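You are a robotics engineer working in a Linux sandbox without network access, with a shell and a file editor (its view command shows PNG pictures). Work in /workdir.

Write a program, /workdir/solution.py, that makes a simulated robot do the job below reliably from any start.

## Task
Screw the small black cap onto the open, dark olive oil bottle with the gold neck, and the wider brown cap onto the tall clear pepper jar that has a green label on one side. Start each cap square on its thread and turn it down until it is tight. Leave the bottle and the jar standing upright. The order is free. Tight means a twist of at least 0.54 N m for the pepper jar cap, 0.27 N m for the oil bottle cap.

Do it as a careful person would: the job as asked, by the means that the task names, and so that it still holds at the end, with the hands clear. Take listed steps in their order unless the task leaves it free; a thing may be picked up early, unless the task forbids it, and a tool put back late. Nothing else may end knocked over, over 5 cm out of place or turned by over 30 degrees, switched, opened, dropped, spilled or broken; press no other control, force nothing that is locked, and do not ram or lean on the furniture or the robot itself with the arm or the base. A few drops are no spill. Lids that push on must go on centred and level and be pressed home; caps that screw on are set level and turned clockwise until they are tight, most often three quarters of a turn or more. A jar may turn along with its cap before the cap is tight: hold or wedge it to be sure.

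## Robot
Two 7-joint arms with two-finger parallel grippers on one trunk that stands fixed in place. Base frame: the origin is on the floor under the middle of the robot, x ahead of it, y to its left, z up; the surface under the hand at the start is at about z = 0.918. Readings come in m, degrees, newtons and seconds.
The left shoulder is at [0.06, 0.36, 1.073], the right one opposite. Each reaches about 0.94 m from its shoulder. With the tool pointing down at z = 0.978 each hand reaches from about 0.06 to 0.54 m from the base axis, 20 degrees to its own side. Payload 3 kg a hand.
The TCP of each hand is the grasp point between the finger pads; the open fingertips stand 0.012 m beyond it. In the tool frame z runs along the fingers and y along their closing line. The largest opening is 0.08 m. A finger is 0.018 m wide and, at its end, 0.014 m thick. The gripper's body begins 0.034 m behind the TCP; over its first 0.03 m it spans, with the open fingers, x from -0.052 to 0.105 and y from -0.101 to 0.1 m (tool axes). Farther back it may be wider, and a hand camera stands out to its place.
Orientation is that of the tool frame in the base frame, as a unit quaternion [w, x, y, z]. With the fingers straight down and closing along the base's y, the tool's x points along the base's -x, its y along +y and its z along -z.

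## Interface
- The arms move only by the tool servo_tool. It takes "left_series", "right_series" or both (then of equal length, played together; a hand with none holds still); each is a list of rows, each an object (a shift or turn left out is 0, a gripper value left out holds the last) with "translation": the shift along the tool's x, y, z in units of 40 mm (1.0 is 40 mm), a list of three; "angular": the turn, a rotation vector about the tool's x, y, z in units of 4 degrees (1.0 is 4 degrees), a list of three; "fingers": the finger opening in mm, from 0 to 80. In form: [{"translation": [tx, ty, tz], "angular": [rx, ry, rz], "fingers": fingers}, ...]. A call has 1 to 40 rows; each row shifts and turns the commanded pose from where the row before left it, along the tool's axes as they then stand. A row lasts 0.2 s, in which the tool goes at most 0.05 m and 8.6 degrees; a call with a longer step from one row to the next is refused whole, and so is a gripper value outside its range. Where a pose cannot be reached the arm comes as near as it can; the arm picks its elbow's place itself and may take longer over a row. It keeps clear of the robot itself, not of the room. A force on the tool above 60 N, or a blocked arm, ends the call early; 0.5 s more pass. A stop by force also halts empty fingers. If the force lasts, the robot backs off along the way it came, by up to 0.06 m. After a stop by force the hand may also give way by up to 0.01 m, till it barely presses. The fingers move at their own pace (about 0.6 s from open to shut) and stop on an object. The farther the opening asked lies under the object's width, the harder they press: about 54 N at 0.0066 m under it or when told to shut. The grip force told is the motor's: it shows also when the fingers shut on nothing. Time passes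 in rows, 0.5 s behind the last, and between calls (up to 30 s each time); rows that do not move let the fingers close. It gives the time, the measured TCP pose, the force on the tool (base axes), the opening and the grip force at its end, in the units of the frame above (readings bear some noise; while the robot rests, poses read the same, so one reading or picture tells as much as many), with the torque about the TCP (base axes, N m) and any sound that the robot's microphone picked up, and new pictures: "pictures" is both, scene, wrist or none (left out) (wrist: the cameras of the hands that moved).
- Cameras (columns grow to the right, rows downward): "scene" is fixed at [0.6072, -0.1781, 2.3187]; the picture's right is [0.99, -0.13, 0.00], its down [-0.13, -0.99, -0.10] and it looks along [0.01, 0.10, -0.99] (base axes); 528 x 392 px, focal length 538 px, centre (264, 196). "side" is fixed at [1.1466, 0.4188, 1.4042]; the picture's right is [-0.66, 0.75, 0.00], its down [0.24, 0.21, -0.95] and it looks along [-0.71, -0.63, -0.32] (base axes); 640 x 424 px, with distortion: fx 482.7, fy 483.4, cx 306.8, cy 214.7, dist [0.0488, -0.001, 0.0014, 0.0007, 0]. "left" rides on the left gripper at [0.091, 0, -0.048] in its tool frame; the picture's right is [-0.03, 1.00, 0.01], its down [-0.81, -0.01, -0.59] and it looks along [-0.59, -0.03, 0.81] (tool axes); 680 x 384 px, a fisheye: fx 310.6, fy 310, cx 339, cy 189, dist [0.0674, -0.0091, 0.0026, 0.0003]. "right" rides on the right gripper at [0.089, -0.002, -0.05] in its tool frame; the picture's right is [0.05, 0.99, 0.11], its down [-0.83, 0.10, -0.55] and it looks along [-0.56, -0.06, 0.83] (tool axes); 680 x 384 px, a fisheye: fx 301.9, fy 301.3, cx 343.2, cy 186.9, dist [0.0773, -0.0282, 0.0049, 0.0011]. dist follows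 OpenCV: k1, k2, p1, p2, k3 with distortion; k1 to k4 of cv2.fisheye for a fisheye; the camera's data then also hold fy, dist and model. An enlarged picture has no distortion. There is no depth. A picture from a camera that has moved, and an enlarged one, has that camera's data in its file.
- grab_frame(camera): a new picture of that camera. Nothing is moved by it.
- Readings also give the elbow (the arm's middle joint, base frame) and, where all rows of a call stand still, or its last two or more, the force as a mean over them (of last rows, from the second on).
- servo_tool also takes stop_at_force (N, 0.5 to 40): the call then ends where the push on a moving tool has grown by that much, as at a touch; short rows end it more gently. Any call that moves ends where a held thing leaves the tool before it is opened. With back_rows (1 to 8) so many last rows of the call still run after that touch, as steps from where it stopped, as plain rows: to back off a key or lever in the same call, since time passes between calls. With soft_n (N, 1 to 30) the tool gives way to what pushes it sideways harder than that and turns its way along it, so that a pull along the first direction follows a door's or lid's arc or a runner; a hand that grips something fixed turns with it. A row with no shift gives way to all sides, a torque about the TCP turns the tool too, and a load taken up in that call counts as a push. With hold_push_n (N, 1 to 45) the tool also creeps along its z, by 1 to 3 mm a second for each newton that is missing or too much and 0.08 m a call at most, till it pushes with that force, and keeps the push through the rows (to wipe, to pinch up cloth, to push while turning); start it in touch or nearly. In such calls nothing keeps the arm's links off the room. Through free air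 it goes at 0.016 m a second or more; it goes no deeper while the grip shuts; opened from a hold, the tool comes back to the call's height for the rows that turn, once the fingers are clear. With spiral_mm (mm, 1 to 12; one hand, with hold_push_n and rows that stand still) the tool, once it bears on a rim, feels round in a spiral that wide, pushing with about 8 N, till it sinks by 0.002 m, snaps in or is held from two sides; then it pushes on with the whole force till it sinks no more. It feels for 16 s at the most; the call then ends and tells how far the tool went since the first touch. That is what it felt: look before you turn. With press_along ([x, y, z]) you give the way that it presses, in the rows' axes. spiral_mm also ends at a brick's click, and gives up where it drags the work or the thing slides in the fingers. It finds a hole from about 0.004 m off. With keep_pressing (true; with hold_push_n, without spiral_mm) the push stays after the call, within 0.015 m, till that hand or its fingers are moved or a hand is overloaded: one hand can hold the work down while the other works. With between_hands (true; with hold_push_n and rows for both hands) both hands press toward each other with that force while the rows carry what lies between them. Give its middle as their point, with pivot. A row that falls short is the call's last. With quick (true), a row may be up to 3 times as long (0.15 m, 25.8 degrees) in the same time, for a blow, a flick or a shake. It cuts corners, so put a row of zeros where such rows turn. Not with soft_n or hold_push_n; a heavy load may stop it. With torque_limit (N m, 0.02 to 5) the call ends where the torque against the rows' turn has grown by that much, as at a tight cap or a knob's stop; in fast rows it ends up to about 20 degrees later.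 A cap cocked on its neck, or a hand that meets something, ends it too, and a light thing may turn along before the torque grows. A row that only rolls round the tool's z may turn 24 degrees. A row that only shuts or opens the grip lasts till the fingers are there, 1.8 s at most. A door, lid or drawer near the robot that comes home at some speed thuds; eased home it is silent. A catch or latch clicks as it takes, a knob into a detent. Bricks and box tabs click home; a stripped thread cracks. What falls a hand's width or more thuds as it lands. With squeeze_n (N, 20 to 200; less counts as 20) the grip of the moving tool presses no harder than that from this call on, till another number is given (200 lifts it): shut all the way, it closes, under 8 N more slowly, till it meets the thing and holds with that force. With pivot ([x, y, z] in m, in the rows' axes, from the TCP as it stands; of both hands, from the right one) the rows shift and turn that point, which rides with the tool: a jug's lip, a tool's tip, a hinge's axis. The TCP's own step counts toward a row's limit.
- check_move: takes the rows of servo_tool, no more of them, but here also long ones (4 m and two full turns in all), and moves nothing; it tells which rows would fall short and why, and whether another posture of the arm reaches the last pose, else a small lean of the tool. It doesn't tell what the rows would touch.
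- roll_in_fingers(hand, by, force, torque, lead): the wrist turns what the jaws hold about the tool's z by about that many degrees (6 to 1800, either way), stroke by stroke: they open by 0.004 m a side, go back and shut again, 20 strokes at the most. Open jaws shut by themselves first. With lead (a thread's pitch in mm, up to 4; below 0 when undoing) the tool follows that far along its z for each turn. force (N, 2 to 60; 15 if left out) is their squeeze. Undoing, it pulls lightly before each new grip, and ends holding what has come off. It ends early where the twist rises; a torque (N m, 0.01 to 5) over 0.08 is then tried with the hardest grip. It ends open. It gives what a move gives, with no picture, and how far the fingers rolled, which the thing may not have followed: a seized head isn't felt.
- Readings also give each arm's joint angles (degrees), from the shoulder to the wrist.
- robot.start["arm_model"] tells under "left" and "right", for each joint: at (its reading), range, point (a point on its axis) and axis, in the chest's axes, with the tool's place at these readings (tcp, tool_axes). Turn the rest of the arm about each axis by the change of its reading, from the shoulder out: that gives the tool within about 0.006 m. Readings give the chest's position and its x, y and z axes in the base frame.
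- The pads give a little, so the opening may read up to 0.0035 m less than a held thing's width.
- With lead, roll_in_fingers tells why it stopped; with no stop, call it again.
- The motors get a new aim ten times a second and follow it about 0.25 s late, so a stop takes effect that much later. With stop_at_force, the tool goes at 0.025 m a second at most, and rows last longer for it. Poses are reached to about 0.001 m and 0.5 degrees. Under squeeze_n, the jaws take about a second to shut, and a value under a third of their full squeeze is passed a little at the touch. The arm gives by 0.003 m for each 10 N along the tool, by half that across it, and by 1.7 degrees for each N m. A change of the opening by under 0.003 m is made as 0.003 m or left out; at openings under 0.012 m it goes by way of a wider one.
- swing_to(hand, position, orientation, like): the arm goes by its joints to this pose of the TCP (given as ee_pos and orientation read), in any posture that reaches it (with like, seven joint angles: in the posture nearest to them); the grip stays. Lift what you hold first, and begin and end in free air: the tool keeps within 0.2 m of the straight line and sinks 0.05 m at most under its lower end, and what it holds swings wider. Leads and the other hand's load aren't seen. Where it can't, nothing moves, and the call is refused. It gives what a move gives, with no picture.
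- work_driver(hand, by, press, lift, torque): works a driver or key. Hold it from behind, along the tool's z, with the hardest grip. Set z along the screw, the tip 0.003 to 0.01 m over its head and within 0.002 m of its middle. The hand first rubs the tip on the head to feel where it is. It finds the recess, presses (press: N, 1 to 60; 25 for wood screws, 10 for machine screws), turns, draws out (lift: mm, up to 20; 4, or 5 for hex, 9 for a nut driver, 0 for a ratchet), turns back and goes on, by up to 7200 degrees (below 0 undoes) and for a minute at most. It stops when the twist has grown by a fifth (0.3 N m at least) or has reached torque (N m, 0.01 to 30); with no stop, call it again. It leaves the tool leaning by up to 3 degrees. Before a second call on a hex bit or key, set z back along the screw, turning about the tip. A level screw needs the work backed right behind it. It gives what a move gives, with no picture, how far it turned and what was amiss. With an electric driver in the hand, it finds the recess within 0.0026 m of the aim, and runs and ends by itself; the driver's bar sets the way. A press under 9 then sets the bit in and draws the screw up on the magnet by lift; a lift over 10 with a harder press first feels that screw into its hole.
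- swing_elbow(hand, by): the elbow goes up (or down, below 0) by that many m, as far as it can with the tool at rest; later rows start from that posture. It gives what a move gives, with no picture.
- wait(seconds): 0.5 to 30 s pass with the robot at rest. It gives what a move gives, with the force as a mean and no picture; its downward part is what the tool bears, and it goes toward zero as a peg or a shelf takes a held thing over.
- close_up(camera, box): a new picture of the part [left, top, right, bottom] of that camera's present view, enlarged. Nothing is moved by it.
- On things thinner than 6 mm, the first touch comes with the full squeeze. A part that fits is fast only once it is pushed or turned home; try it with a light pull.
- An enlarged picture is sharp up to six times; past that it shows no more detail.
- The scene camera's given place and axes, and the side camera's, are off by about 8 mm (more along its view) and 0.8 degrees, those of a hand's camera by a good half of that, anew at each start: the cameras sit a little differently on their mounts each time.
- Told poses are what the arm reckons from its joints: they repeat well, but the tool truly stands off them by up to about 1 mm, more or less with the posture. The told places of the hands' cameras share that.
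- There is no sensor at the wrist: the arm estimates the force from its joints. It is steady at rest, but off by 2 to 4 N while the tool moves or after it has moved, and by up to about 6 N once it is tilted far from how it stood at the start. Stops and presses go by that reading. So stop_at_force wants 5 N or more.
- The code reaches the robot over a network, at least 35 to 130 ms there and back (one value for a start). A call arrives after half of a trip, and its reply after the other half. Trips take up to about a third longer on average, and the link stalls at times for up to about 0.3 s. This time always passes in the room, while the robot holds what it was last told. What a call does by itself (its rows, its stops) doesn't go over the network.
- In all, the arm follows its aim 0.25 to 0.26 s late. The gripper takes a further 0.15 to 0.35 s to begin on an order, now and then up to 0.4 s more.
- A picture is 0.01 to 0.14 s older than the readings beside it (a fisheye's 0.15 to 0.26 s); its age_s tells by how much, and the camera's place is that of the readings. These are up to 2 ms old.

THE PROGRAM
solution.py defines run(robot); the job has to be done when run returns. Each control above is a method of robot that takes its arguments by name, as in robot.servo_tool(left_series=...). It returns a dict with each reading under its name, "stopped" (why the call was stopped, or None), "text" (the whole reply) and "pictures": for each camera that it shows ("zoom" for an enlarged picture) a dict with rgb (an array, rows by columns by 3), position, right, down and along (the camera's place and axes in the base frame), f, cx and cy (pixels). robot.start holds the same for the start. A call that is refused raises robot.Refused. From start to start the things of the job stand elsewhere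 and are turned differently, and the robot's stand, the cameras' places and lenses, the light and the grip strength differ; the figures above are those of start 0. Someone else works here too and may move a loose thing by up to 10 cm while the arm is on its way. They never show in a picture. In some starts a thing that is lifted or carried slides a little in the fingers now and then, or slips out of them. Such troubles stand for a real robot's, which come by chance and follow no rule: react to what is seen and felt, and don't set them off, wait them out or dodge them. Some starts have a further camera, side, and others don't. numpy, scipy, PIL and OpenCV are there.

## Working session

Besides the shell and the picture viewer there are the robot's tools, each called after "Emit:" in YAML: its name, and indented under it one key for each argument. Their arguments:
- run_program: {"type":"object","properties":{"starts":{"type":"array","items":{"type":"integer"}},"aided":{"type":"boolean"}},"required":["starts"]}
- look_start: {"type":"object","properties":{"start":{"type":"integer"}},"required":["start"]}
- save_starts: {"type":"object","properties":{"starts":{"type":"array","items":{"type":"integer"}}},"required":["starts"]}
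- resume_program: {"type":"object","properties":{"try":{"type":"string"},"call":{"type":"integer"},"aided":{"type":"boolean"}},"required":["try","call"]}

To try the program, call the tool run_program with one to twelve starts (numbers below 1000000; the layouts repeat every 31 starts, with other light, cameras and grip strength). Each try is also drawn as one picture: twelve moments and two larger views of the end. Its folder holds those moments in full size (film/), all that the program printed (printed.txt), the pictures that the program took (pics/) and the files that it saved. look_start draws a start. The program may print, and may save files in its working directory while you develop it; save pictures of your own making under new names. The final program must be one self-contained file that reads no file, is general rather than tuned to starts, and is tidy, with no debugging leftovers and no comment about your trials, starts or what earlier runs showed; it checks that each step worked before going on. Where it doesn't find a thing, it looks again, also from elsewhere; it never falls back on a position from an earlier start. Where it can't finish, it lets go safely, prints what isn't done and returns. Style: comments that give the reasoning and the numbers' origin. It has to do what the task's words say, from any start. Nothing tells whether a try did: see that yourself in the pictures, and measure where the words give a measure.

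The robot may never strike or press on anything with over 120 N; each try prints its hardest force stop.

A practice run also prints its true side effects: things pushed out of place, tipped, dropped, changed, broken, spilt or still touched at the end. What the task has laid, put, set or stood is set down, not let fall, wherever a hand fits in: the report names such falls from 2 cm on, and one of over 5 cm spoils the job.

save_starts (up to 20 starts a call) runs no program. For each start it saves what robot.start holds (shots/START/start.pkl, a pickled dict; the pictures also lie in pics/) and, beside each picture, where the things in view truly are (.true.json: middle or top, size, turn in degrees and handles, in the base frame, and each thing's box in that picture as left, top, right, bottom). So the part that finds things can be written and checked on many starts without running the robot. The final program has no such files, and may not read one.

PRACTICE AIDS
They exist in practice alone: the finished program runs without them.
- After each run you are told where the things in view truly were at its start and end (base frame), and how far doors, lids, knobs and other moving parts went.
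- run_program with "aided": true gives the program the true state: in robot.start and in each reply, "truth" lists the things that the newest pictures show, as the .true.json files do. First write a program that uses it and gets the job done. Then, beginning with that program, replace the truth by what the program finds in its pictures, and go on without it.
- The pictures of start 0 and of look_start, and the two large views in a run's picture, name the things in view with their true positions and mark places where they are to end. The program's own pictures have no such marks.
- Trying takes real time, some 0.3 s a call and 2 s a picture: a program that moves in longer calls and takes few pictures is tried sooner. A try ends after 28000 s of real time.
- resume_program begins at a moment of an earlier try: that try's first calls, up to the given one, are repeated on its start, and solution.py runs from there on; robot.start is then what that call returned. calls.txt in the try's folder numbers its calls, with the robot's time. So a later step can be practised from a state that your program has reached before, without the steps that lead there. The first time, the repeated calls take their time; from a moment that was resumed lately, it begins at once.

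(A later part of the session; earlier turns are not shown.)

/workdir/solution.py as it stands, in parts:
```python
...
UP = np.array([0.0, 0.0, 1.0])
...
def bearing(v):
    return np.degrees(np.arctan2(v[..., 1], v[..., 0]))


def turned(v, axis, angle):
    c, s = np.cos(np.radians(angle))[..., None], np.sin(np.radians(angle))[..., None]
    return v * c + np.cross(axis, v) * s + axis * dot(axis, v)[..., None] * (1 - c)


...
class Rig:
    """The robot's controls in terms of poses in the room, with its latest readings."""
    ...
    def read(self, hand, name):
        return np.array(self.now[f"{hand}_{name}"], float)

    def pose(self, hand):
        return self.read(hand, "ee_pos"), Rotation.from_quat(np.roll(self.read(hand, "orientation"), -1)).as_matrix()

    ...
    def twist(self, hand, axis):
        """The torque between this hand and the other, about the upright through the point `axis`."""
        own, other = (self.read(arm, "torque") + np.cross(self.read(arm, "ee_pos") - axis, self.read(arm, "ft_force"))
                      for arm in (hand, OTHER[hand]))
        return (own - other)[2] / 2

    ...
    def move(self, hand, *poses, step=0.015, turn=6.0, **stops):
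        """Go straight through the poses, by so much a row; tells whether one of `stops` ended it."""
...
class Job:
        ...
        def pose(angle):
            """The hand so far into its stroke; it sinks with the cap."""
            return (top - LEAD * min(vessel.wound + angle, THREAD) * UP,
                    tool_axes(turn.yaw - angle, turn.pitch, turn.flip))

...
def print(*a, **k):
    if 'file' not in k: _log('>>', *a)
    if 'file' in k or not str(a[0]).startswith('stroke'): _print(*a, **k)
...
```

Emit:
run_program:
  starts: [352]
  aided: true

```text
start 352: the program ran to its end; ended at 470 s after 251 calls; force stops 0; side effects: none; picture: runs/041_start352/film.png
truly, at the start (base frame, m): olive oil bottle middle [0.585, -0.133, 1.042], turned -47.0 degrees; pepper jar middle [0.672, -0.027, 1.019], turned 13.0 degrees; vinegar bottle cap middle [0.72, -0.203, 1.181], turned -161.0 degrees; paper towel roll middle [0.696, -0.437, 1.09], turned -101.0 degrees; paper bag middle [0.732, -0.197, 1.053]; vinegar bottle middle [0.72, -0.202, 1.054], turned -161.0 degrees
truly, at the end (base frame, m): olive oil bottle middle [0.585, -0.134, 1.042], turned -47.0 degrees; pepper jar middle [0.671, -0.027, 1.019], turned 11.0 degrees; oil bottle cap middle [0.585, -0.134, 1.157], turned -32.0 degrees
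truly, parts that move: salt jar clasp turns from 0 (shut) to 100 (open) degrees: 0 at the start, 0 to 0 on the way, 0 at the end; salt jar lid turns from 0 (shut) to 125 (open) degrees: -0 at the start, -0 to -0 on the way, -0 at the end
The black cap is tight on the oil bottle: 0.70 N m after 276 degrees.
Looking again, since the left arm was stopped: stopped in row 8 (left hand): the held thing left the tool; the commanded pose is now the measured one.
The brown cap is tight on the pepper jar: 1.00 N m after 274 degrees.
calls 251 real 695
```

```bash
cd /workdir && cat > dev/p_probe.py <<'E'


def run(robot):
    np.set_printoptions(precision=4, suppress=True, linewidth=200)
    rig = Rig(robot)
    print(rig.now['text'][:1100])
    for cam in ('left', 'right', 'side'):
        try: r = robot.grab_frame(camera=cam)
        except Exception as e: print(e); continue
        for t in r.get('truth', []):
            if t['name'].startswith('pepper'): print(cam, t['name'], t['centre'], 'yaw', t['yaw'], 'tilt', t['tilt'])
E
cat src/*.py dev/p_probe.py > solution.py; python - <<'E'
from PIL import Image
d='/workdir/runs/040_start352/pics/'
n=['157_left','161_left','171_left','182_left','190_right','194_right']
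im=Image.new('RGB',(1360,1152))
for i,k in enumerate(n): im.paste(Image.open(d+k+'.png'),(680*(i%2),384*(i//2)))
im.save('/tmp/m.png')
E
```

```text
(no output)
```

View /tmp/m.png

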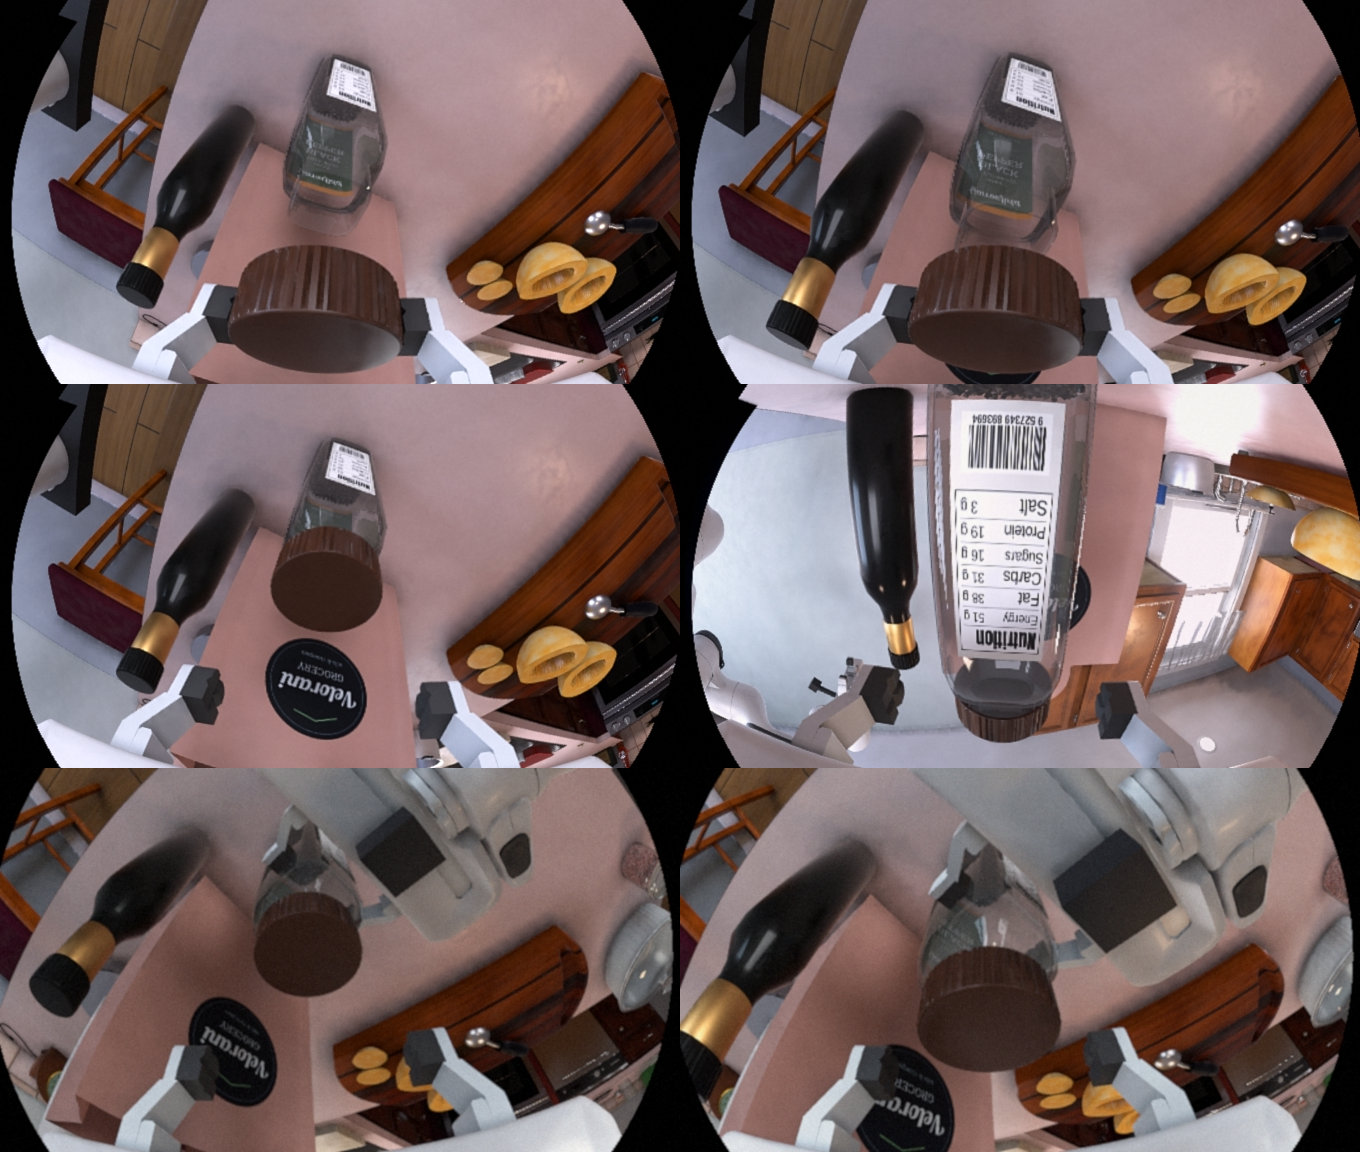

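Emit:
resume_program:
  try: "040_start352"
  call: 179
  aided: true

```text
start 352: the program ran to its end; ended at 323 s after 3 calls; force stops 0; side effects: pepper jar is still touched; pepper jar/cap is still touched; picture: runs/042_start352/film.png
truly, at the start (base frame, m): olive oil bottle middle [0.585, -0.133, 1.042], turned -47.0 degrees; pepper jar middle [0.672, -0.027, 1.019], turned 13.0 degrees; vinegar bottle cap middle [0.72, -0.203, 1.181], turned -161.0 degrees; paper towel roll middle [0.696, -0.437, 1.09], turned -101.0 degrees; paper bag middle [0.732, -0.197, 1.053]; vinegar bottle middle [0.72, -0.202, 1.054], turned -161.0 degrees
truly, at the end (base frame, m): olive oil bottle middle [0.587, -0.134, 1.042], turned -48.0 degrees; pepper jar middle [0.672, -0.027, 1.019], turned 13.0 degrees; pepper jar cap middle [0.672, -0.027, 1.11], turned 63.0 degrees; oil bottle cap middle [0.587, -0.134, 1.157], turned -13.0 degrees; paper bag middle [0.732, -0.197, 1.053]; vinegar bottle cap middle [0.721, -0.203, 1.181], turned -161.0 degrees; vinegar bottle middle [0.72, -0.202, 1.054], turned -161.0 degrees; squash end middle [1.019, -0.126, 0.97], turned -171.0 degrees; paper towel roll middle [0.696, -0.437, 1.09], turned -101.0 degrees; squash half middle [1.091, -0.043, 0.994], turned -123.0 degrees; paper towel stand middle [0.696, -0.436, 1.089], turned -71.0 degrees; squash end middle [1.082, -0.148, 0.971], turned -133.0 degrees
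truly, parts that move: salt jar clasp turns from 0 (shut) to 100 (open) degrees: 0 at the start, 0 to 0 on the way, 0 at the end; salt jar lid turns from 0 (shut) to 125 (open) degrees: -0 at the start, -0 to -0 on the way, -0 at the end
t: 322.8
left_ee_pos: [0.6679, -0.0122, 1.0499]
left_orientation: [0.53, 0.457, 0.576, -0.423]
left_ft_force: [-0.2, 1.7, 3.5]
left_torque: [0.15, -0.24, 0.11]
left_finger_gap: 0.0631
left_gripper_force: 42.8
left_joint angles: [34.9, 24.0, -16.1, 110.0, 114.5, 67.3, -134.7]
left_elbow: [0.2379, 0.2639, 1.329]
right_ee_pos: [0.6716, -0.0268, 1.1136]
right_orientation: [0.0, 0.571, 0.821, -0.001]
right_ft_force: [-0.5, -0.6, -0.9]
right_torque: [-0.11, -0.22, 0.0]
right_finger_gap: 0.0617
right_gripper_force: 43.5
right_joint angles: [32.6, 26.9, -5.3, 74.9, 2.4, 78.4, 97.0]
right_elbow: [0.2459, -0.2501, 1.3181]
right joints allow a turn about the tool's z of: [20.0, -320.0]
chest position: [0.0001, 0.0001, 1.073]
chest axes: [[1.0, 0.0, 0.0], [0.0, 1.0, 0.0], [0.0, 0.0, 1.0]]
left pepper jar [0.672, -0.027, 1.019] yaw 13.0 tilt 0
left pepper jar cap [0.672, -0.027, 1.11] yaw 63.0 tilt 0
right pepper jar [0.672, -0.027, 1.019] yaw 13.0 tilt 0
right pepper jar cap [0.672, -0.027, 1.11] yaw 63.0 tilt 0
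side pepper jar [0.672, -0.027, 1.019] yaw 13.0 tilt 0
side pepper jar cap [0.672, -0.027, 1.11] yaw 63.0 tilt 0
```

Emit:
resume_program:
  try: "040_start352"
  call: 192
  aided: true

```text
start 352: the program ran to its end; ended at 352 s after 3 calls; force stops 0; side effects: pepper jar is still touched; pepper jar/cap is still touched; picture: runs/043_start352/film.png
truly, at the start (base frame, m): olive oil bottle middle [0.585, -0.133, 1.042], turned -47.0 degrees; pepper jar middle [0.672, -0.027, 1.019], turned 13.0 degrees; vinegar bottle cap middle [0.72, -0.203, 1.181], turned -161.0 degrees; paper towel roll middle [0.696, -0.437, 1.09], turned -101.0 degrees; paper bag middle [0.732, -0.197, 1.053]; vinegar bottle middle [0.72, -0.202, 1.054], turned -161.0 degrees
truly, at the end (base frame, m): olive oil bottle middle [0.587, -0.134, 1.042], turned -48.0 degrees; pepper jar middle [0.671, -0.027, 1.019], turned 12.0 degrees; pepper jar cap middle [0.67, -0.027, 1.109], turned -18.0 degrees; oil bottle cap middle [0.587, -0.134, 1.157], turned -13.0 degrees; paper bag middle [0.732, -0.197, 1.053]; vinegar bottle cap middle [0.721, -0.203, 1.181], turned -161.0 degrees; vinegar bottle middle [0.72, -0.202, 1.054], turned -161.0 degrees; squash end middle [1.019, -0.126, 0.97], turned -171.0 degrees; paper towel roll middle [0.696, -0.437, 1.09], turned -101.0 degrees; squash half middle [1.091, -0.043, 0.994], turned -123.0 degrees; paper towel stand middle [0.696, -0.436, 1.089], turned -71.0 degrees; squash end middle [1.082, -0.148, 0.971], turned -133.0 degrees
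t: 351.0
left_ee_pos: [0.6668, -0.012, 1.0497]
left_orientation: [0.531, 0.459, 0.572, -0.424]
left_ft_force: [-2.1, 3.6, 2.4]
left_torque: [-0.12, -0.42, -0.2]
left_finger_gap: 0.0631
left_gripper_force: 42.8
left_joint angles: [34.8, 24.0, -16.1, 110.2, 114.5, 67.6, -135.2]
left_elbow: [0.2379, 0.2639, 1.33]
right_ee_pos: [0.67, -0.0273, 1.1129]
right_orientation: [-0.001, 0.573, 0.82, -0.001]
right_ft_force: [2.1, -2.7, 0.0]
right_torque: [-0.01, -0.54, 0.03]
right_finger_gap: 0.0606
right_gripper_force: 43.3
right_joint angles: [32.0, 26.5, -4.6, 75.6, 2.1, 78.0, 97.4]
right_elbow: [0.2449, -0.2521, 1.3191]
right joints allow a turn about the tool's z of: [20.0, -320.0]
chest position: [0.0001, 0.0001, 1.073]
chest axes: [[1.0, 0.0, 0.0001], [0.0, 1.0, 0.0], [-0.0001, 0.0, 1.0]]
left pepper jar [0.671, -0.027, 1.019] yaw 12.0 tilt 0
left pepper jar cap [0.67, -0.027, 1.109] yaw -18.0 tilt 0
right pepper jar [0.671, -0.027, 1.019] yaw 12.0 tilt 0
right pepper jar cap [0.67, -0.027, 1.109] yaw -18.0 tilt 0
side pepper jar [0.671, -0.027, 1.019] yaw 12.0 tilt 0
side pepper jar cap [0.67, -0.027, 1.109] yaw -18.0 tilt 0
```

Emit:
resume_program:
  try: "040_start352"
  call: 204
  aided: true

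```text
start 352: the program ran to its end; ended at 387 s after 3 calls; force stops 0; side effects: pepper jar is still touched; pepper jar/cap is still touched; picture: runs/044_start352/film.png
truly, at the start (base frame, m): olive oil bottle middle [0.585, -0.133, 1.042], turned -47.0 degrees; pepper jar middle [0.672, -0.027, 1.019], turned 13.0 degrees; vinegar bottle cap middle [0.72, -0.203, 1.181], turned -161.0 degrees; paper towel roll middle [0.696, -0.437, 1.09], turned -101.0 degrees; paper bag middle [0.732, -0.197, 1.053]; vinegar bottle middle [0.72, -0.202, 1.054], turned -161.0 degrees
truly, at the end (base frame, m): olive oil bottle middle [0.587, -0.134, 1.042], turned -48.0 degrees; pepper jar middle [0.671, -0.026, 1.019], turned 12.0 degrees; pepper jar cap middle [0.67, -0.026, 1.109], turned -19.0 degrees; oil bottle cap middle [0.587, -0.134, 1.157], turned -13.0 degrees; paper bag middle [0.732, -0.197, 1.053]; vinegar bottle cap middle [0.721, -0.203, 1.181], turned -161.0 degrees; vinegar bottle middle [0.72, -0.202, 1.054], turned -161.0 degrees; squash end middle [1.019, -0.126, 0.97], turned -171.0 degrees; paper towel roll middle [0.696, -0.437, 1.09], turned -101.0 degrees; squash half middle [1.091, -0.043, 0.994], turned -123.0 degrees; paper towel stand middle [0.696, -0.436, 1.089], turned -71.0 degrees; squash end middle [1.082, -0.148, 0.971], turned -133.0 degrees
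t: 386.3
left_ee_pos: [0.6673, -0.011, 1.0497]
left_orientation: [0.53, 0.46, 0.574, -0.422]
left_ft_force: [-2.3, 7.8, 2.9]
left_torque: [0.33, -0.35, -0.17]
left_finger_gap: 0.0631
left_gripper_force: 42.8
left_joint angles: [34.6, 23.9, -16.0, 110.1, 114.1, 67.6, -135.0]
left_elbow: [0.2379, 0.2649, 1.33]
right_ee_pos: [0.6704, -0.0262, 1.1127]
right_orientation: [-0.002, 0.572, 0.82, 0.0]
right_ft_force: [3.4, -5.1, 0.1]
right_torque: [-0.25, -0.05, 0.21]
right_finger_gap: 0.0606
right_gripper_force: 43.4
right_joint angles: [31.5, 26.6, -3.9, 75.4, 2.0, 78.1, 97.4]
right_elbow: [0.2459, -0.2521, 1.3191]
right joints allow a turn about the tool's z of: [20.0, -320.0]
chest position: [0.0001, 0.0001, 1.073]
chest axes: [[1.0, 0.0, 0.0], [0.0, 1.0, 0.0], [0.0, 0.0, 1.0]]
left pepper jar [0.671, -0.026, 1.019] yaw 12.0 tilt 1
left pepper jar cap [0.67, -0.026, 1.109] yaw -19.0 tilt 1
right pepper jar [0.671, -0.026, 1.019] yaw 12.0 tilt 1
right pepper jar cap [0.67, -0.026, 1.109] yaw -19.0 tilt 1
side pepper jar [0.671, -0.026, 1.019] yaw 12.0 tilt 1
side pepper jar cap [0.67, -0.026, 1.109] yaw -19.0 tilt 1
```

Emit:
resume_program:
  try: "040_start352"
  call: 240
  aided: true

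```text
start 352: the program ran to its end; ended at 496 s after 3 calls; force stops 0; side effects: pepper jar is still touched; pepper jar/cap is still touched; picture: runs/045_start352/film.png
truly, at the start (base frame, m): olive oil bottle middle [0.585, -0.133, 1.042], turned -47.0 degrees; pepper jar middle [0.672, -0.027, 1.019], turned 13.0 degrees; vinegar bottle cap middle [0.72, -0.203, 1.181], turned -161.0 degrees; paper towel roll middle [0.696, -0.437, 1.09], turned -101.0 degrees; paper bag middle [0.732, -0.197, 1.053]; vinegar bottle middle [0.72, -0.202, 1.054], turned -161.0 degrees
truly, at the end (base frame, m): olive oil bottle middle [0.587, -0.134, 1.042], turned -48.0 degrees; pepper jar middle [0.671, -0.027, 1.019], turned 12.0 degrees; pepper jar cap middle [0.671, -0.027, 1.109], turned -20.0 degrees; oil bottle cap middle [0.587, -0.134, 1.157], turned -13.0 degrees; paper bag middle [0.732, -0.197, 1.053]; vinegar bottle cap middle [0.721, -0.203, 1.181], turned -161.0 degrees; vinegar bottle middle [0.72, -0.202, 1.054], turned -161.0 degrees; squash end middle [1.019, -0.126, 0.97], turned -171.0 degrees; paper towel roll middle [0.696, -0.437, 1.09], turned -101.0 degrees; squash half middle [1.091, -0.043, 0.994], turned -123.0 degrees; paper towel stand middle [0.696, -0.436, 1.089], turned -71.0 degrees; squash end middle [1.082, -0.148, 0.971], turned -133.0 degrees
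t: 495.2
left_ee_pos: [0.6675, -0.0121, 1.0497]
left_orientation: [0.529, 0.46, 0.575, -0.423]
left_ft_force: [0.5, 3.6, 3.3]
left_torque: [-0.14, -0.2, -0.05]
left_finger_gap: 0.0631
left_gripper_force: 42.8
left_joint angles: [34.4, 24.0, -15.6, 109.9, 113.9, 67.2, -134.7]
left_elbow: [0.2379, 0.2649, 1.329]
right_ee_pos: [0.6706, -0.0268, 1.1126]
right_orientation: [-0.006, 0.571, 0.821, -0.001]
right_ft_force: [-0.3, -3.2, 2.8]
right_torque: [-0.06, -0.03, 0.03]
right_finger_gap: 0.061
right_gripper_force: 43.4
right_joint angles: [30.4, 26.9, -2.5, 74.9, 1.7, 78.6, 97.5]
right_elbow: [0.2489, -0.2541, 1.3181]
right joints allow a turn about the tool's z of: [20.0, -320.0]
chest position: [0.0001, 0.0002, 1.073]
chest axes: [[1.0, 0.0, 0.0], [0.0, 1.0, -0.0001], [0.0, 0.0001, 1.0]]
left pepper jar [0.671, -0.026, 1.019] yaw 12.0 tilt 1
left pepper jar cap [0.671, -0.027, 1.109] yaw -20.0 tilt 1
right pepper jar [0.671, -0.026, 1.019] yaw 12.0 tilt 1
right pepper jar cap [0.671, -0.027, 1.109] yaw -20.0 tilt 1
side pepper jar [0.671, -0.027, 1.019] yaw 12.0 tilt 1
side pepper jar cap [0.671, -0.027, 1.109] yaw -20.0 tilt 1
```

```bash
cd /workdir/runs/040_start352 && sed -n 296,340p calls.txt | tr '\n' ';'; grep -n "TIGHTEN" -A70 ../041_start352/log.txt | tail -75 | cut -c1-220
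```

```text
296 625.2 s servo_tool;297 627.8 s servo_tool;298 631.2 s servo_tool;299 633.4 s servo_tool;300 634.6 s servo_tool;301 636.4 s servo_tool;302 639.8 s servo_tool;303 641.3 s servo_tool;304 642.6 s servo_tool;305 644.4 s servo_tool;306 647.9 s servo_tool;307 649.1 s servo_tool;308 650.4 s servo_tool;309 652.3 s servo_tool;310 654.8 s servo_tool;311 655.8 s servo_tool;312 656.8 s servo_tool;313 658.6 s servo_tool;314 659.4 s servo_tool;315 660.3 s servo_tool;316 661.1 s servo_tool;317 662.0 s servo_tool;318 662.8 s servo_tool;319 664.0 s servo_tool;320 664.9 s servo_tool;321 666.6 s servo_tool;322 667.5 s servo_tool;323 668.4 s servo_tool;324 669.3 s servo_tool;325 670.1 s servo_tool;326 671.2 s servo_tool;327 672.0 s servo_tool;328 674.3 s servo_tool;329 675.3 s servo_tool;330 677.5 s servo_tool;331 678.8 s wait;332 678.9 s grab_frame;333 680.4 s swing_to;334 681.8 s swing_to;335 683.2 s swing_to;336 684.7 s swing_to;337 686.4 s swing_to;338 688.3 s swing_to;339 690.3 s swing_to;340 692.2 s swing_to;148- 386 fit brown cap 1 [0.8259 0.0895 0.9196] moved [-0.8 -1.1  0.2] yaw 0.0 share 0.80 ERR [-0.1 -0.5 -0.4] yaw 107.0 tilt 0
149- 387   #117 t223 servo l 4  [0.8261 0.0909 0.9628] yaw 59.9 F [0.3, 3.1, 0.1] Tz 0.3 oF [0.0, 0.8, 0.9] oTz 0.04 gap 0.08 0.2    
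150- 389 fit brown cap 1 [0.8256 0.0896 0.9199] moved [-0.4  0.1  0.3] yaw 0.0 share 0.80 ERR [-0.4 -0.4 -0.1] yaw 107.0 tilt 0
--
221: 543 == TIGHTEN pepper jar
222- 543 == TAKE pepper jar [l y-77 p5 f1 h0.130 c0.4 ] 0.08
223- 544   #175 t356 servo l 1  [ 0.6671 -0.0183  1.1941] yaw 30.0 F [-0.2, 0.4, -0.6] Tz 0.0 oF [-0.2, 1.5, 1.4] oTz 0.03 gap 0.08 0.0    
224- 546   #176 t358 swing l 0  [0.6774 0.0738 1.1979] yaw 27.6 F [-0.1, 0.5, 0.3] Tz 0.2 oF [-0.2, 1.1, 1.3] oTz -0.04 gap 0.08 0.0 dq 1   
225- 548   #177 t361 swing l 0  [0.6324 0.0532 1.1129] yaw 2.2 F [0.7, -1.2, 2.4] Tz 0.16 oF [0.4, 1.1, 1.9] oTz 0.02 gap 0.08 0.1 dq 0   
226- 549   #178 t363 swing l 0  [0.677  0.1246 1.1059] yaw 14.6 F [2.4, 0.6, 2.5] Tz -0.33 oF [0.4, 0.8, 2.0] oTz 0.0 gap 0.08 0.0 dq 1   
227- 550   #179 t364 swing l 0  [0.6502 0.0656 1.0569] yaw 12.9 F [0.5, 2.3, 3.1] Tz 0.04 oF [-0.2, 0.8, 0.6] oTz 0.13 gap 0.08 0.1 dq 4   
228- 552 fit pepper jar 1 [ 0.6717 -0.026   0.9196] moved [ 0.1  0.6 -0.6] yaw 12.7 share 0.87 ERR [-0.3  1.  -0.4] yaw -0.3 tilt 0
229- 553   #182 t366 servo l 3  [0.658  0.035  1.0538] yaw 13.0 F [0.4, 3.3, 3.5] Tz -0.02 oF [-0.4, 0.2, 0.7] oTz 0.05 gap 0.08 0.1    
230- 554 fit pepper jar 1 [ 0.6721 -0.0259  0.9192] moved [ 0.4  0.1 -0.4] yaw 13.2 share 0.85 ERR [ 0.1  1.1 -0.8] yaw 0.2 tilt 0
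231- 557   #185 t371 servo l 11 {'stop_at_force': 10} [ 0.6685 -0.0116  1.0487] yaw 12.6 F [1.1, 2.2, 3.6] Tz -0.02 oF [-0.6, 1.7, 0.9] oTz 0.29 gap 0.08 0.0    
232- 559   #186 t372 servo l 1  [ 0.6687 -0.0113  1.0488] yaw 12.6 F [1.1, 2.6, 3.6] Tz -0.02 oF [-0.5, 1.6, 1.1] oTz 0.29 gap 0.0631 42.6    
233- 559 == TAKE brown cap [r y150 p90 f-1 h0.015 c2.7 40.0] 0.08
234- 560   #187 t373 servo r 1  [ 0.3642 -0.4135  1.4307] yaw 89.7 F [-0.5, 1.5, 1.1] Tz 0.29 oF [1.2, 2.3, 3.7] oTz 0.0 gap 0.0798 0.1    
235- 562   #188 t375 swing r 0  [ 0.5108 -0.3381  1.4036] yaw 80.0 F [-2.1, -0.1, 0.0] Tz 0.07 oF [-1.1, 0.9, 3.8] oTz 0.18 gap 0.0798 0.0 dq 1   
236- 564   #189 t376 swing r 0  [ 0.6255 -0.2014  1.3234] yaw 69.8 F [-0.2, 0.5, 0.6] Tz 0.17 oF [1.2, 2.3, 4.2] oTz -0.03 gap 0.0798 0.1 dq 9   
237- 567   #190 t378 swing r 0  [ 0.6721 -0.0256  1.1948] yaw 60.0 F [-1.1, 1.0, 0.2] Tz 0.08 oF [1.4, 2.6, 3.3] oTz -0.09 gap 0.0798 0.1 dq 1   
238- 569 fit brown cap 1 [ 0.672  -0.0268  1.0992] moved [-0.  -0.9  1. ] yaw 0.0 share 0.77 ERR [0.  0.2 0.2] yaw 137.0 tilt 0
239- 571   #193 t381 servo r 4  [ 0.6721 -0.0265  1.1421] yaw 60.0 F [-1.0, 1.2, 0.3] Tz 0.07 oF [0.9, 3.1, 3.0] oTz -0.05 gap 0.0798 0.0    
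240- 573 fit brown cap 1 [ 0.672  -0.0267  1.0998] moved [-0.1  0.1  0.7] yaw 0.0 share 0.77 ERR [-0.   0.3  0.8] yaw 137.0 tilt 0
241- 576   #196 t384 servo r 7 {'stop_at_force': 10} [ 0.672  -0.0269  1.1135] yaw 60.0 F [-1.4, 1.1, 0.8] Tz 0.07 oF [0.7, 3.7, 3.3] oTz -0.06 gap 0.0798 0.1    
242- 578   #197 t386 servo r 1  [ 0.6722 -0.0268  1.114 ] yaw 60.0 F [-1.4, 1.5, 0.3] Tz 0.15 oF [0.8, 2.8, 3.2] oTz -0.11 gap 0.0617 42.9    
243- 582   #198 t388 servo r 7 {'torque_limit': 0.4} [ 0.6718 -0.0268  1.1136] yaw 20.0 F [-0.9, 0.6, 2.5] Tz -0.01 oF [0.1, 2.6, 3.5] oTz -0.11 gap 0.0617 43.4    
244- 584   #199 t389 servo r 1  [ 0.6719 -0.0267  1.1135] yaw 20.0 F [-0.5, 1.2, 0.7] Tz -0.06 oF [1.2, 2.3, 3.0] oTz -0.01 gap 0.0796 0.1    
245- 587   #200 t391 servo r 6  [ 0.6721 -0.0275  1.1135] yaw 60.0 F [-0.1, 1.5, -0.2] Tz 0.13 oF [1.5, 2.5, 2.9] oTz -0.05 gap 0.0796 0.1    
246- 589   #201 t393 servo r 1  [ 0.6723 -0.0271  1.1135] yaw 59.9 F [0.5, 2.0, 0.4] Tz 0.14 oF [0.8, 1.8, 2.0] oTz -0.11 gap 0.0621 43.4    
247- 593   #202 t395 servo r 7 {'torque_limit': 0.4} [ 0.6727 -0.0269  1.1129] yaw 20.3 F [-0.3, 1.1, 0.7] Tz 0.05 oF [2.1, 2.1, 2.0] oTz -0.12 gap 0.0621 42.8    
248- 594   #203 t396 servo r 1  [ 0.6727 -0.027   1.1128] yaw 20.4 F [-0.5, 0.6, 0.6] Tz 0.06 oF [2.2, 2.3, 1.7] oTz -0.1 gap 0.08 0.1    
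249- 597   #204 t398 servo r 5  [ 0.6718 -0.0273  1.114 ] yaw 60.0 F [0.4, 0.7, -0.4] Tz 0.1 oF [1.4, 1.9, 2.1] oTz 0.02 gap 0.08 0.1    
250- 599   #205 t400 servo r 1  [ 0.6718 -0.0269  1.1141] yaw 59.9 F [0.3, 1.3, -1.0] Tz -0.01 oF [0.6, 1.1, 2.1] oTz -0.02 gap 0.0621 43.3    
251- 602   #206 t402 servo r 7 {'torque_limit': 0.4} [ 0.6721 -0.0266  1.1135] yaw 20.0 F [-0.2, 1.4, 2.9] Tz 0.01 oF [1.3, 0.9, 1.9] oTz -0.01 gap 0.0621 42.6    
252- 604   #207 t403 servo r 1  [ 0.6722 -0.0265  1.1124] yaw 19.8 F [-1.2, 1.1, 0.2] Tz -0.02 oF [1.2, 1.6, 1.8] oTz 0.0 gap 0.08 0.0    
253- 607   #208 t405 servo r 6  [ 0.672  -0.0272  1.1135] yaw 60.1 F [-0.8, 0.8, -0.1] Tz 0.2 oF [1.4, 1.9, 1.8] oTz -0.02 gap 0.08 0.1    
254- 609   #209 t407 servo r 1  [ 0.6715 -0.0261  1.1125] yaw 60.0 F [-0.2, 0.5, 0.2] Tz 0.08 oF [1.8, 1.9, 1.7] oTz -0.01 gap 0.0617 43.5    
255- 612   #210 t409 servo r 7 {'torque_limit': 0.4} [ 0.6722 -0.0271  1.1121] yaw 20.2 F [-0.9, 2.7, 0.1] Tz 0.23 oF [1.1, -0.2, 4.2] oTz 0.05 gap 0.0617 42.7    
256- 614   #211 t410 servo r 1  [ 0.6724 -0.0278  1.1132] yaw 20.2 F [-1.0, 1.6, 0.2] Tz -0.03 oF [0.6, 1.1, 3.7] oTz 0.07 gap 0.0798 0.1    
257- 616   #212 t412 servo r 5  [ 0.6718 -0.0259  1.1117] yaw 60.0 F [0.1, 1.3, 1.4] Tz 0.14 oF [0.6, 1.6, 3.0] oTz 0.09 gap 0.0798 0.2    
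258- 618   #213 t413 servo r 1  [ 0.6717 -0.0261  1.1118] yaw 59.9 F [-0.3, 0.9, 1.7] Tz 0.03 oF [0.1, 2.5, 2.5] oTz 0.16 gap 0.0623 43.2    
259- 621   #214 t415 servo r 7 {'torque_limit': 0.4} [ 0.6721 -0.0264  1.1113] yaw 20.0 F [-1.2, 2.3, 0.7] Tz -0.08 oF [1.5, -0.4, 3.3] oTz -0.04 gap 0.0623 42.9    
260- 623   #215 t417 servo r 1  [ 0.6722 -0.0268  1.1121] yaw 20.0 F [-1.1, 1.2, 0.3] Tz 0.05 oF [1.6, 0.7, 2.9] oTz 0.06 gap 0.08 0.0    
261- 625   #216 t418 servo r 6  [ 0.6722 -0.0266  1.1118] yaw 60.2 F [-0.5, 0.2, -0.2] Tz 0.15 oF [1.6, 0.9, 3.0] oTz 0.05 gap 0.08 0.1    
262- 627   #217 t420 servo r 1  [ 0.6722 -0.0267  1.1118] yaw 60.1 F [-0.7, 0.2, -0.3] Tz 0.16 oF [1.6, 0.8, 3.1] oTz 0.07 gap 0.0614 43.0    
263- 630   #218 t422 servo r 4 {'torque_limit': 0.4} [ 0.6722 -0.0268  1.1116] yaw 39.7 F [-0.5, 0.3, -0.4] Tz -0.03 oF [0.2, 0.6, 3.2] oTz 0.1 gap 0.0614 43.2    
264- 636   #219 t425 servo r 14 {'torque_limit': 0.64} [ 0.6723 -0.0265  1.1114] yaw 20.0 F [-1.3, -0.9, 0.2] Tz 0.03 oF [-0.6, 1.5, 2.9] oTz 0.16 gap 0.0614 43.1    
265- 638   #220 t426 servo r 1  [ 0.6723 -0.0264  1.1114] yaw 20.0 F [-1.1, -0.5, 0.2] Tz 0.03 oF [-0.9, 1.4, 2.9] oTz 0.15 gap 0.08 0.0    
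266- 640   #221 t428 servo r 6  [ 0.6726 -0.0275  1.1117] yaw 59.9 F [-1.0, 0.3, 0.8] Tz 0.1 oF [-0.8, 1.2, 2.9] oTz 0.13 gap 0.08 0.1    
267- 643   #222 t430 servo r 1  [ 0.6724 -0.0269  1.112 ] yaw 60.1 F [-1.5, 0.0, 1.2] Tz 0.02 oF [-0.6, 1.6, 2.8] oTz 0.15 gap 0.0625 43.1    
268- 651   #223 t435 servo r 27 {'torque_limit': 0.64} [ 0.6715 -0.0267  1.1118] yaw 28.7 F [-1.0, 0.9, 1.3] Tz 0.1 oF [0.5, 1.4, 4.7] oTz 0.13 gap 0.0625 42.9   stopped in row 24 (right hand): the torque grew by the amo
269- 653   #224 t436 servo r 1  [ 0.6716 -0.0268  1.1117] yaw 28.7 F [-0.3, 1.0, 0.5] Tz 0.05 oF [0.1, 1.5, 4.5] oTz 0.17 gap 0.08 0.0    
270- 655   #225 t438 servo r 4  [ 0.6722 -0.0272  1.1107] yaw 60.0 F [-0.5, 1.0, 0.6] Tz -0.05 oF [-0.2, 1.5, 4.5] oTz 0.21 gap 0.08 0.0    
271- 657   #226 t439 servo r 1  [ 0.6721 -0.0271  1.1108] yaw 59.9 F [-0.5, 0.7, 0.4] Tz -0.01 oF [-0.1, 1.8, 4.9] oTz 0.2 gap 0.0621 43.3    
272- 659   #227 t440 servo r 1  [ 0.6721 -0.0271  1.1108] yaw 59.6 F [-0.5, 0.4, 0.1] Tz 0.08 oF [0.2, 1.6, 5.3] oTz 0.07 gap 0.0621 42.6    
273- 660   #228 t441 servo r 1  [ 0.672  -0.0271  1.1108] yaw 59.1 F [-0.4, 0.0, 0.2] Tz 0.48 oF [0.6, 1.7, 5.1] oTz -0.11 gap 0.0621 43.6    
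274- 662   #229 t442 servo r 1  [ 0.6719 -0.0271  1.1108] yaw 58.9 F [-0.4, 0.0, 0.6] Tz 0.58 oF [1.0, 2.0, 5.3] oTz -0.25 gap 0.0621 43.1    
275- 663   #230 t443 servo r 1  [ 0.6719 -0.0269  1.1108] yaw 58.6 F [-1.6, -0.4, 0.8] Tz 0.91 oF [1.4, 2.8, 5.2] oTz -0.61 gap 0.0621 43.2    
276- 665   #231 t444 servo r 1  [ 0.6719 -0.0268  1.1108] yaw 57.0 F [-0.2, 1.8, 0.5] Tz 0.23 oF [-0.2, 3.8, 4.0] oTz 0.11 gap 0.08 0.0    
277- 666   #232 t445 servo r 1  [ 0.6735 -0.0273  1.1119] yaw 60.0 F [0.4, 1.2, -0.1] Tz 0.07 oF [-0.6, 3.8, 4.6] oTz 0.1 gap 0.08 0.0    
278- 669   #233 t447 servo r 1  [ 0.6733 -0.0272  1.1115] yaw 60.0 F [-0.7, 0.7, -0.1] Tz 0.18 oF [0.4, 3.5, 3.7] oTz 0.18 gap 0.0621 42.8    
279- 670   #234 t448 servo r 1  [ 0.6731 -0.0273  1.1115] yaw 59.9 F [-0.6, 0.6, 0.2] Tz 0.25 oF [0.8, 3.2, 3.6] oTz 0.03 gap 0.0621 43.1    
280- 671   #235 t448 servo r 1  [ 0.673  -0.0273  1.1115] yaw 59.3 F [-0.8, 0.7, 0.4] Tz 0.58 oF [1.1, 3.3, 3.9] oTz -0.34 gap 0.0621 42.7    
281- 673   #236 t449 servo r 1  [ 0.6727 -0.0273  1.1116] yaw 58.9 F [-1.1, 0.3, 0.4] Tz 0.76 oF [1.3, 3.9, 3.6] oTz -0.62 gap 0.0621 43.3    
282- 674   #237 t450 servo r 1  [ 0.6725 -0.0273  1.1116] yaw 58.6 F [-0.5, 0.3, 0.5] Tz 0.85 oF [1.7, 3.4, 3.5] oTz -0.62 gap 0.0621 42.8    
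283- 675   #238 t451 servo r 1  [ 0.6723 -0.0273  1.1116] yaw 58.3 F [-0.8, 0.3, 0.6] Tz 1.09 oF [1.6, 3.7, 3.7] oTz -0.9 gap 0.0621 43.5    
284- 677   #239 t452 servo r 1  [ 0.6728 -0.027   1.1119] yaw 56.5 F [-0.9, 1.0, 0.4] Tz 0.18 oF [0.0, 2.9, 2.7] oTz 0.17 gap 0.08 0.0    
285- 678   #240 t453 servo r 1  [ 0.6728 -0.027   1.1119] yaw 56.5 F [-1.0, 1.1, 0.4] Tz 0.18 oF [-0.2, 2.8, 2.5] oTz 0.15 gap 0.08 0.1    
286- 682   #241 t455 servo r 8  [ 0.672  -0.0271  1.1913] yaw 56.5 F [-0.9, 1.9, 0.5] Tz 0.11 oF [-0.2, 2.9, 2.8] oTz 0.13 gap 0.08 0.1    
287- 683   #242 t456 servo l 1  [ 0.6684 -0.0112  1.0486] yaw 11.4 F [0.1, 2.9, 2.7] Tz 0.15 oF [-1.3, 2.0, 0.6] oTz 0.2 gap 0.08 0.1    
288- 685   #243 t459 servo l 8  [0.6526 0.0666 1.0558] yaw 11.4 F [0.6, 2.2, 4.6] Tz 0.07 oF [-1.3, 1.8, 0.6] oTz 0.18 gap 0.08 0.0    
289- 685 >> The brown cap is tight on the pepper jar: 1.00 N m after 274 degrees.
290- 687 fit pepper jar 1 [ 0.6711 -0.0263  0.9202] moved [-0.9 -0.4  1. ] yaw 11.3 share 0.81 ERR [0.1 0.7 0.2] yaw 0.3 tilt 0
291- 687 == WITHDRAW
```

```bash
cd /workdir && cat > dev/p_probe2.py <<'E'


def run(robot):
    np.set_printoptions(precision=4, suppress=True, linewidth=200)
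    rig = Rig(robot); hand = 'right'
    def show(tag, truth=False):
        s = ''
        if truth:
            T = {t['name']: t for t in robot.grab_frame(camera='right')['truth']}
            s = [(T[n]['centre'], T[n]['yaw'], T[n]['tilt']) for n in ('pepper jar', 'pepper jar cap')]
        print(tag, 't %.1f' % rig.now['t'], rig.read(hand, 'ee_pos'), 'yaw %.1f' % bearing(rig.pose(hand)[1][:, 1]), 'F', rig.now['right_ft_force'], 'T', rig.now['right_torque'],
              'tw %.2f' % rig.twist(hand, rig.read(hand, 'ee_pos')), rig.now['right_finger_gap'], rig.now['right_gripper_force'], rig.now['stopped'] or '', s)
    show('start', True)
    tcp, tool = rig.pose(hand)
    for k in range(1, 14):
        rig.move(hand, (tcp, turned(tool.T, UP, -3.0 * k).T), turn=1.6, torque_limit=0.64)
        show(k, k % 2)
        if rig.twist(hand, tcp) > .9: break
E
cat src/*.py dev/p_probe2.py > solution.py
```

```text
(no output)
```

Emit:
resume_program:
  try: "040_start352"
  call: 195
  aided: true

```text
start 352: the program ran to its end; ended at 372 s after 21 calls; force stops 0; side effects: pepper jar is still touched; pepper jar/cap is still touched; picture: runs/046_start352/film.png
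truly, at the start (base frame, m): olive oil bottle middle [0.585, -0.133, 1.042], turned -47.0 degrees; pepper jar middle [0.672, -0.027, 1.019], turned 13.0 degrees; vinegar bottle cap middle [0.72, -0.203, 1.181], turned -161.0 degrees; paper towel roll middle [0.696, -0.437, 1.09], turned -101.0 degrees; paper bag middle [0.732, -0.197, 1.053]; vinegar bottle middle [0.72, -0.202, 1.054], turned -161.0 degrees
truly, at the end (base frame, m): olive oil bottle middle [0.587, -0.134, 1.042], turned -48.0 degrees; pepper jar middle [0.67, -0.026, 1.02], turned 12.0 degrees; pepper jar cap middle [0.669, -0.026, 1.11], turned -18.0 degrees; oil bottle cap middle [0.587, -0.134, 1.157], turned -13.0 degrees; paper bag middle [0.732, -0.197, 1.053]; vinegar bottle cap middle [0.721, -0.203, 1.181], turned -161.0 degrees; vinegar bottle middle [0.72, -0.202, 1.054], turned -161.0 degrees; squash end middle [1.019, -0.126, 0.97], turned -171.0 degrees; paper towel roll middle [0.696, -0.437, 1.09], turned -101.0 degrees; squash half middle [1.091, -0.043, 0.994], turned -123.0 degrees; paper towel stand middle [0.696, -0.436, 1.089], turned -71.0 degrees; squash end middle [1.082, -0.148, 0.971], turned -133.0 degrees
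start t 356.7 [ 0.6694 -0.0265  1.1132] yaw 60.0 F [6.5, 0.1, 0.4] T [-0.81, -0.67, 0.05] tw 0.09 0.0608 43.1  [([0.67, -0.026, 1.019], 12.0, 1), ([0.669, -0.027, 1.11], 21.0, 1)]
1 t 357.9 [ 0.6694 -0.0265  1.1131] yaw 57.1 F [7.4, -4.8, -0.1] T [-0.06, -0.22, 0.09] tw -0.01 0.0606 43.6  [([0.67, -0.026, 1.019], 12.0, 1), ([0.669, -0.026, 1.11], 18.0, 1)]
2 t 359.1 [ 0.6693 -0.0264  1.1131] yaw 53.8 F [8.1, -3.2, 0.7] T [-0.33, -0.01, 0.05] tw 0.08 0.0606 43.2  
3 t 360.3 [ 0.6692 -0.0267  1.113 ] yaw 51.2 F [7.9, -2.3, 0.4] T [-0.47, -0.55, 0.06] tw 0.08 0.0606 43.3  [([0.67, -0.026, 1.019], 12.0, 0), ([0.669, -0.027, 1.109], 12.0, 0)]
4 t 361.7 [ 0.6694 -0.0262  1.1129] yaw 47.9 F [8.2, -3.8, -0.3] T [-0.24, -0.29, -0.08] tw 0.08 0.0606 42.8  
5 t 362.7 [ 0.6693 -0.0272  1.1132] yaw 45.1 F [6.5, -2.2, -0.3] T [-0.32, -0.59, 0.0] tw 0.22 0.0606 43.3  [([0.67, -0.026, 1.019], 12.0, 0), ([0.669, -0.027, 1.109], 6.0, 0)]
6 t 363.9 [ 0.6696 -0.0263  1.113 ] yaw 41.7 F [5.6, -3.3, -0.5] T [-0.7, -0.8, 0.1] tw 0.14 0.0606 42.9  
7 t 365.0 [ 0.6697 -0.0262  1.113 ] yaw 39.1 F [6.0, -2.9, 0.0] T [-0.52, -0.98, 0.0] tw -0.02 0.0606 43.1  [([0.67, -0.026, 1.019], 12.0, 0), ([0.67, -0.026, 1.109], 0.0, 0)]
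8 t 366.2 [ 0.6695 -0.0262  1.113 ] yaw 36.1 F [7.4, -3.2, 0.7] T [-0.31, -0.11, 0.05] tw -0.08 0.0606 42.6  
9 t 367.2 [ 0.6693 -0.0267  1.1135] yaw 33.0 F [6.4, -2.7, 0.4] T [-0.36, -0.14, 0.18] tw 0.05 0.0606 42.5  [([0.67, -0.026, 1.02], 12.0, 0), ([0.669, -0.027, 1.11], -6.0, 0)]
10 t 368.4 [ 0.6689 -0.0267  1.1132] yaw 30.1 F [9.0, -2.2, 1.2] T [-0.19, -0.2, 0.08] tw 0.04 0.0606 43.2  
11 t 369.5 [ 0.6693 -0.0264  1.113 ] yaw 26.7 F [7.3, -2.6, 0.6] T [-0.38, -0.23, 0.09] tw 0.00 0.0606 43.0  [([0.67, -0.026, 1.019], 12.0, 1), ([0.669, -0.027, 1.109], -12.0, 0)]
12 t 370.7 [ 0.6694 -0.0266  1.1133] yaw 24.1 F [6.1, -2.6, -0.2] T [-0.38, -0.69, 0.12] tw 0.04 0.0606 42.9  
13 t 371.7 [ 0.6695 -0.0265  1.1132] yaw 21.0 F [5.9, -2.2, -1.0] T [-0.36, -0.33, -0.06] tw 0.07 0.0606 42.4  [([0.67, -0.026, 1.02], 12.0, 0), ([0.669, -0.026, 1.11], -18.0, 0)]
```

```bash
cd /workdir && cat src/*.py dev/p_probe.py > solution.py
```

```text
(no output)
```

Emit:
resume_program:
  try: "040_start352"
  call: 180
  aided: true

```text
start 352: the program ran to its end; ended at 325 s after 3 calls; force stops 0; side effects: pepper jar is still touched; picture: runs/047_start352/film.png
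truly, at the start (base frame, m): olive oil bottle middle [0.585, -0.133, 1.042], turned -47.0 degrees; pepper jar middle [0.672, -0.027, 1.019], turned 13.0 degrees; vinegar bottle cap middle [0.72, -0.203, 1.181], turned -161.0 degrees; paper towel roll middle [0.696, -0.437, 1.09], turned -101.0 degrees; paper bag middle [0.732, -0.197, 1.053]; vinegar bottle middle [0.72, -0.202, 1.054], turned -161.0 degrees
truly, at the end (base frame, m): olive oil bottle middle [0.587, -0.134, 1.042], turned -48.0 degrees; pepper jar middle [0.671, -0.027, 1.019], turned 13.0 degrees; pepper jar cap middle [0.672, -0.027, 1.11], turned 62.0 degrees; oil bottle cap middle [0.587, -0.134, 1.157], turned -13.0 degrees; paper bag middle [0.732, -0.197, 1.053]; vinegar bottle cap middle [0.721, -0.203, 1.181], turned -161.0 degrees; vinegar bottle middle [0.72, -0.202, 1.054], turned -161.0 degrees; squash end middle [1.019, -0.126, 0.97], turned -171.0 degrees; paper towel roll middle [0.696, -0.437, 1.09], turned -101.0 degrees; squash half middle [1.091, -0.043, 0.994], turned -123.0 degrees; paper towel stand middle [0.696, -0.436, 1.089], turned -71.0 degrees; squash end middle [1.082, -0.148, 0.971], turned -133.0 degrees
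t: 324.8
left_ee_pos: [0.6678, -0.0124, 1.0495]
left_orientation: [0.53, 0.457, 0.576, -0.422]
left_ft_force: [-0.5, 1.3, 3.4]
left_mean force: [-0.36, 1.43, 3.66]
left_torque: [0.24, -0.28, 0.11]
left_finger_gap: 0.0631
left_gripper_force: 43.0
left_joint angles: [34.9, 24.0, -16.2, 110.0, 114.4, 67.2, -134.7]
left_elbow: [0.2379, 0.2639, 1.3292]
right_ee_pos: [0.6716, -0.0265, 1.1144]
right_orientation: [0.0, 0.574, 0.819, -0.001]
right_ft_force: [0.3, 0.6, -0.8]
right_mean force: [0.07, 0.32, -1.22]
right_torque: [-0.07, -0.12, 0.09]
right_finger_gap: 0.0796
right_gripper_force: 0.0
right_joint angles: [32.6, 26.9, -5.4, 74.8, 2.4, 78.5, 97.4]
right_elbow: [0.2461, -0.25, 1.3178]
right joints allow a turn about the tool's z of: [20.0, -320.0]
chest position: [0.0001, 0.0001, 1.073]
chest axes: [[1.0, 0.0, 0.0], [0.0, 1.0, 0.0], [0.0, 0.0, 1.0]]
left pepper jar [0.671, -0.027, 1.019] yaw 13.0 tilt 0
left pepper jar cap [0.672, -0.027, 1.11] yaw 62.0 tilt 0
right pepper jar [0.671, -0.027, 1.019] yaw 13.0 tilt 0
right pepper jar cap [0.672, -0.027, 1.11] yaw 62.0 tilt 0
side pepper jar [0.671, -0.027, 1.019] yaw 13.0 tilt 0
side pepper jar cap [0.672, -0.027, 1.11] yaw 62.0 tilt 0
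```

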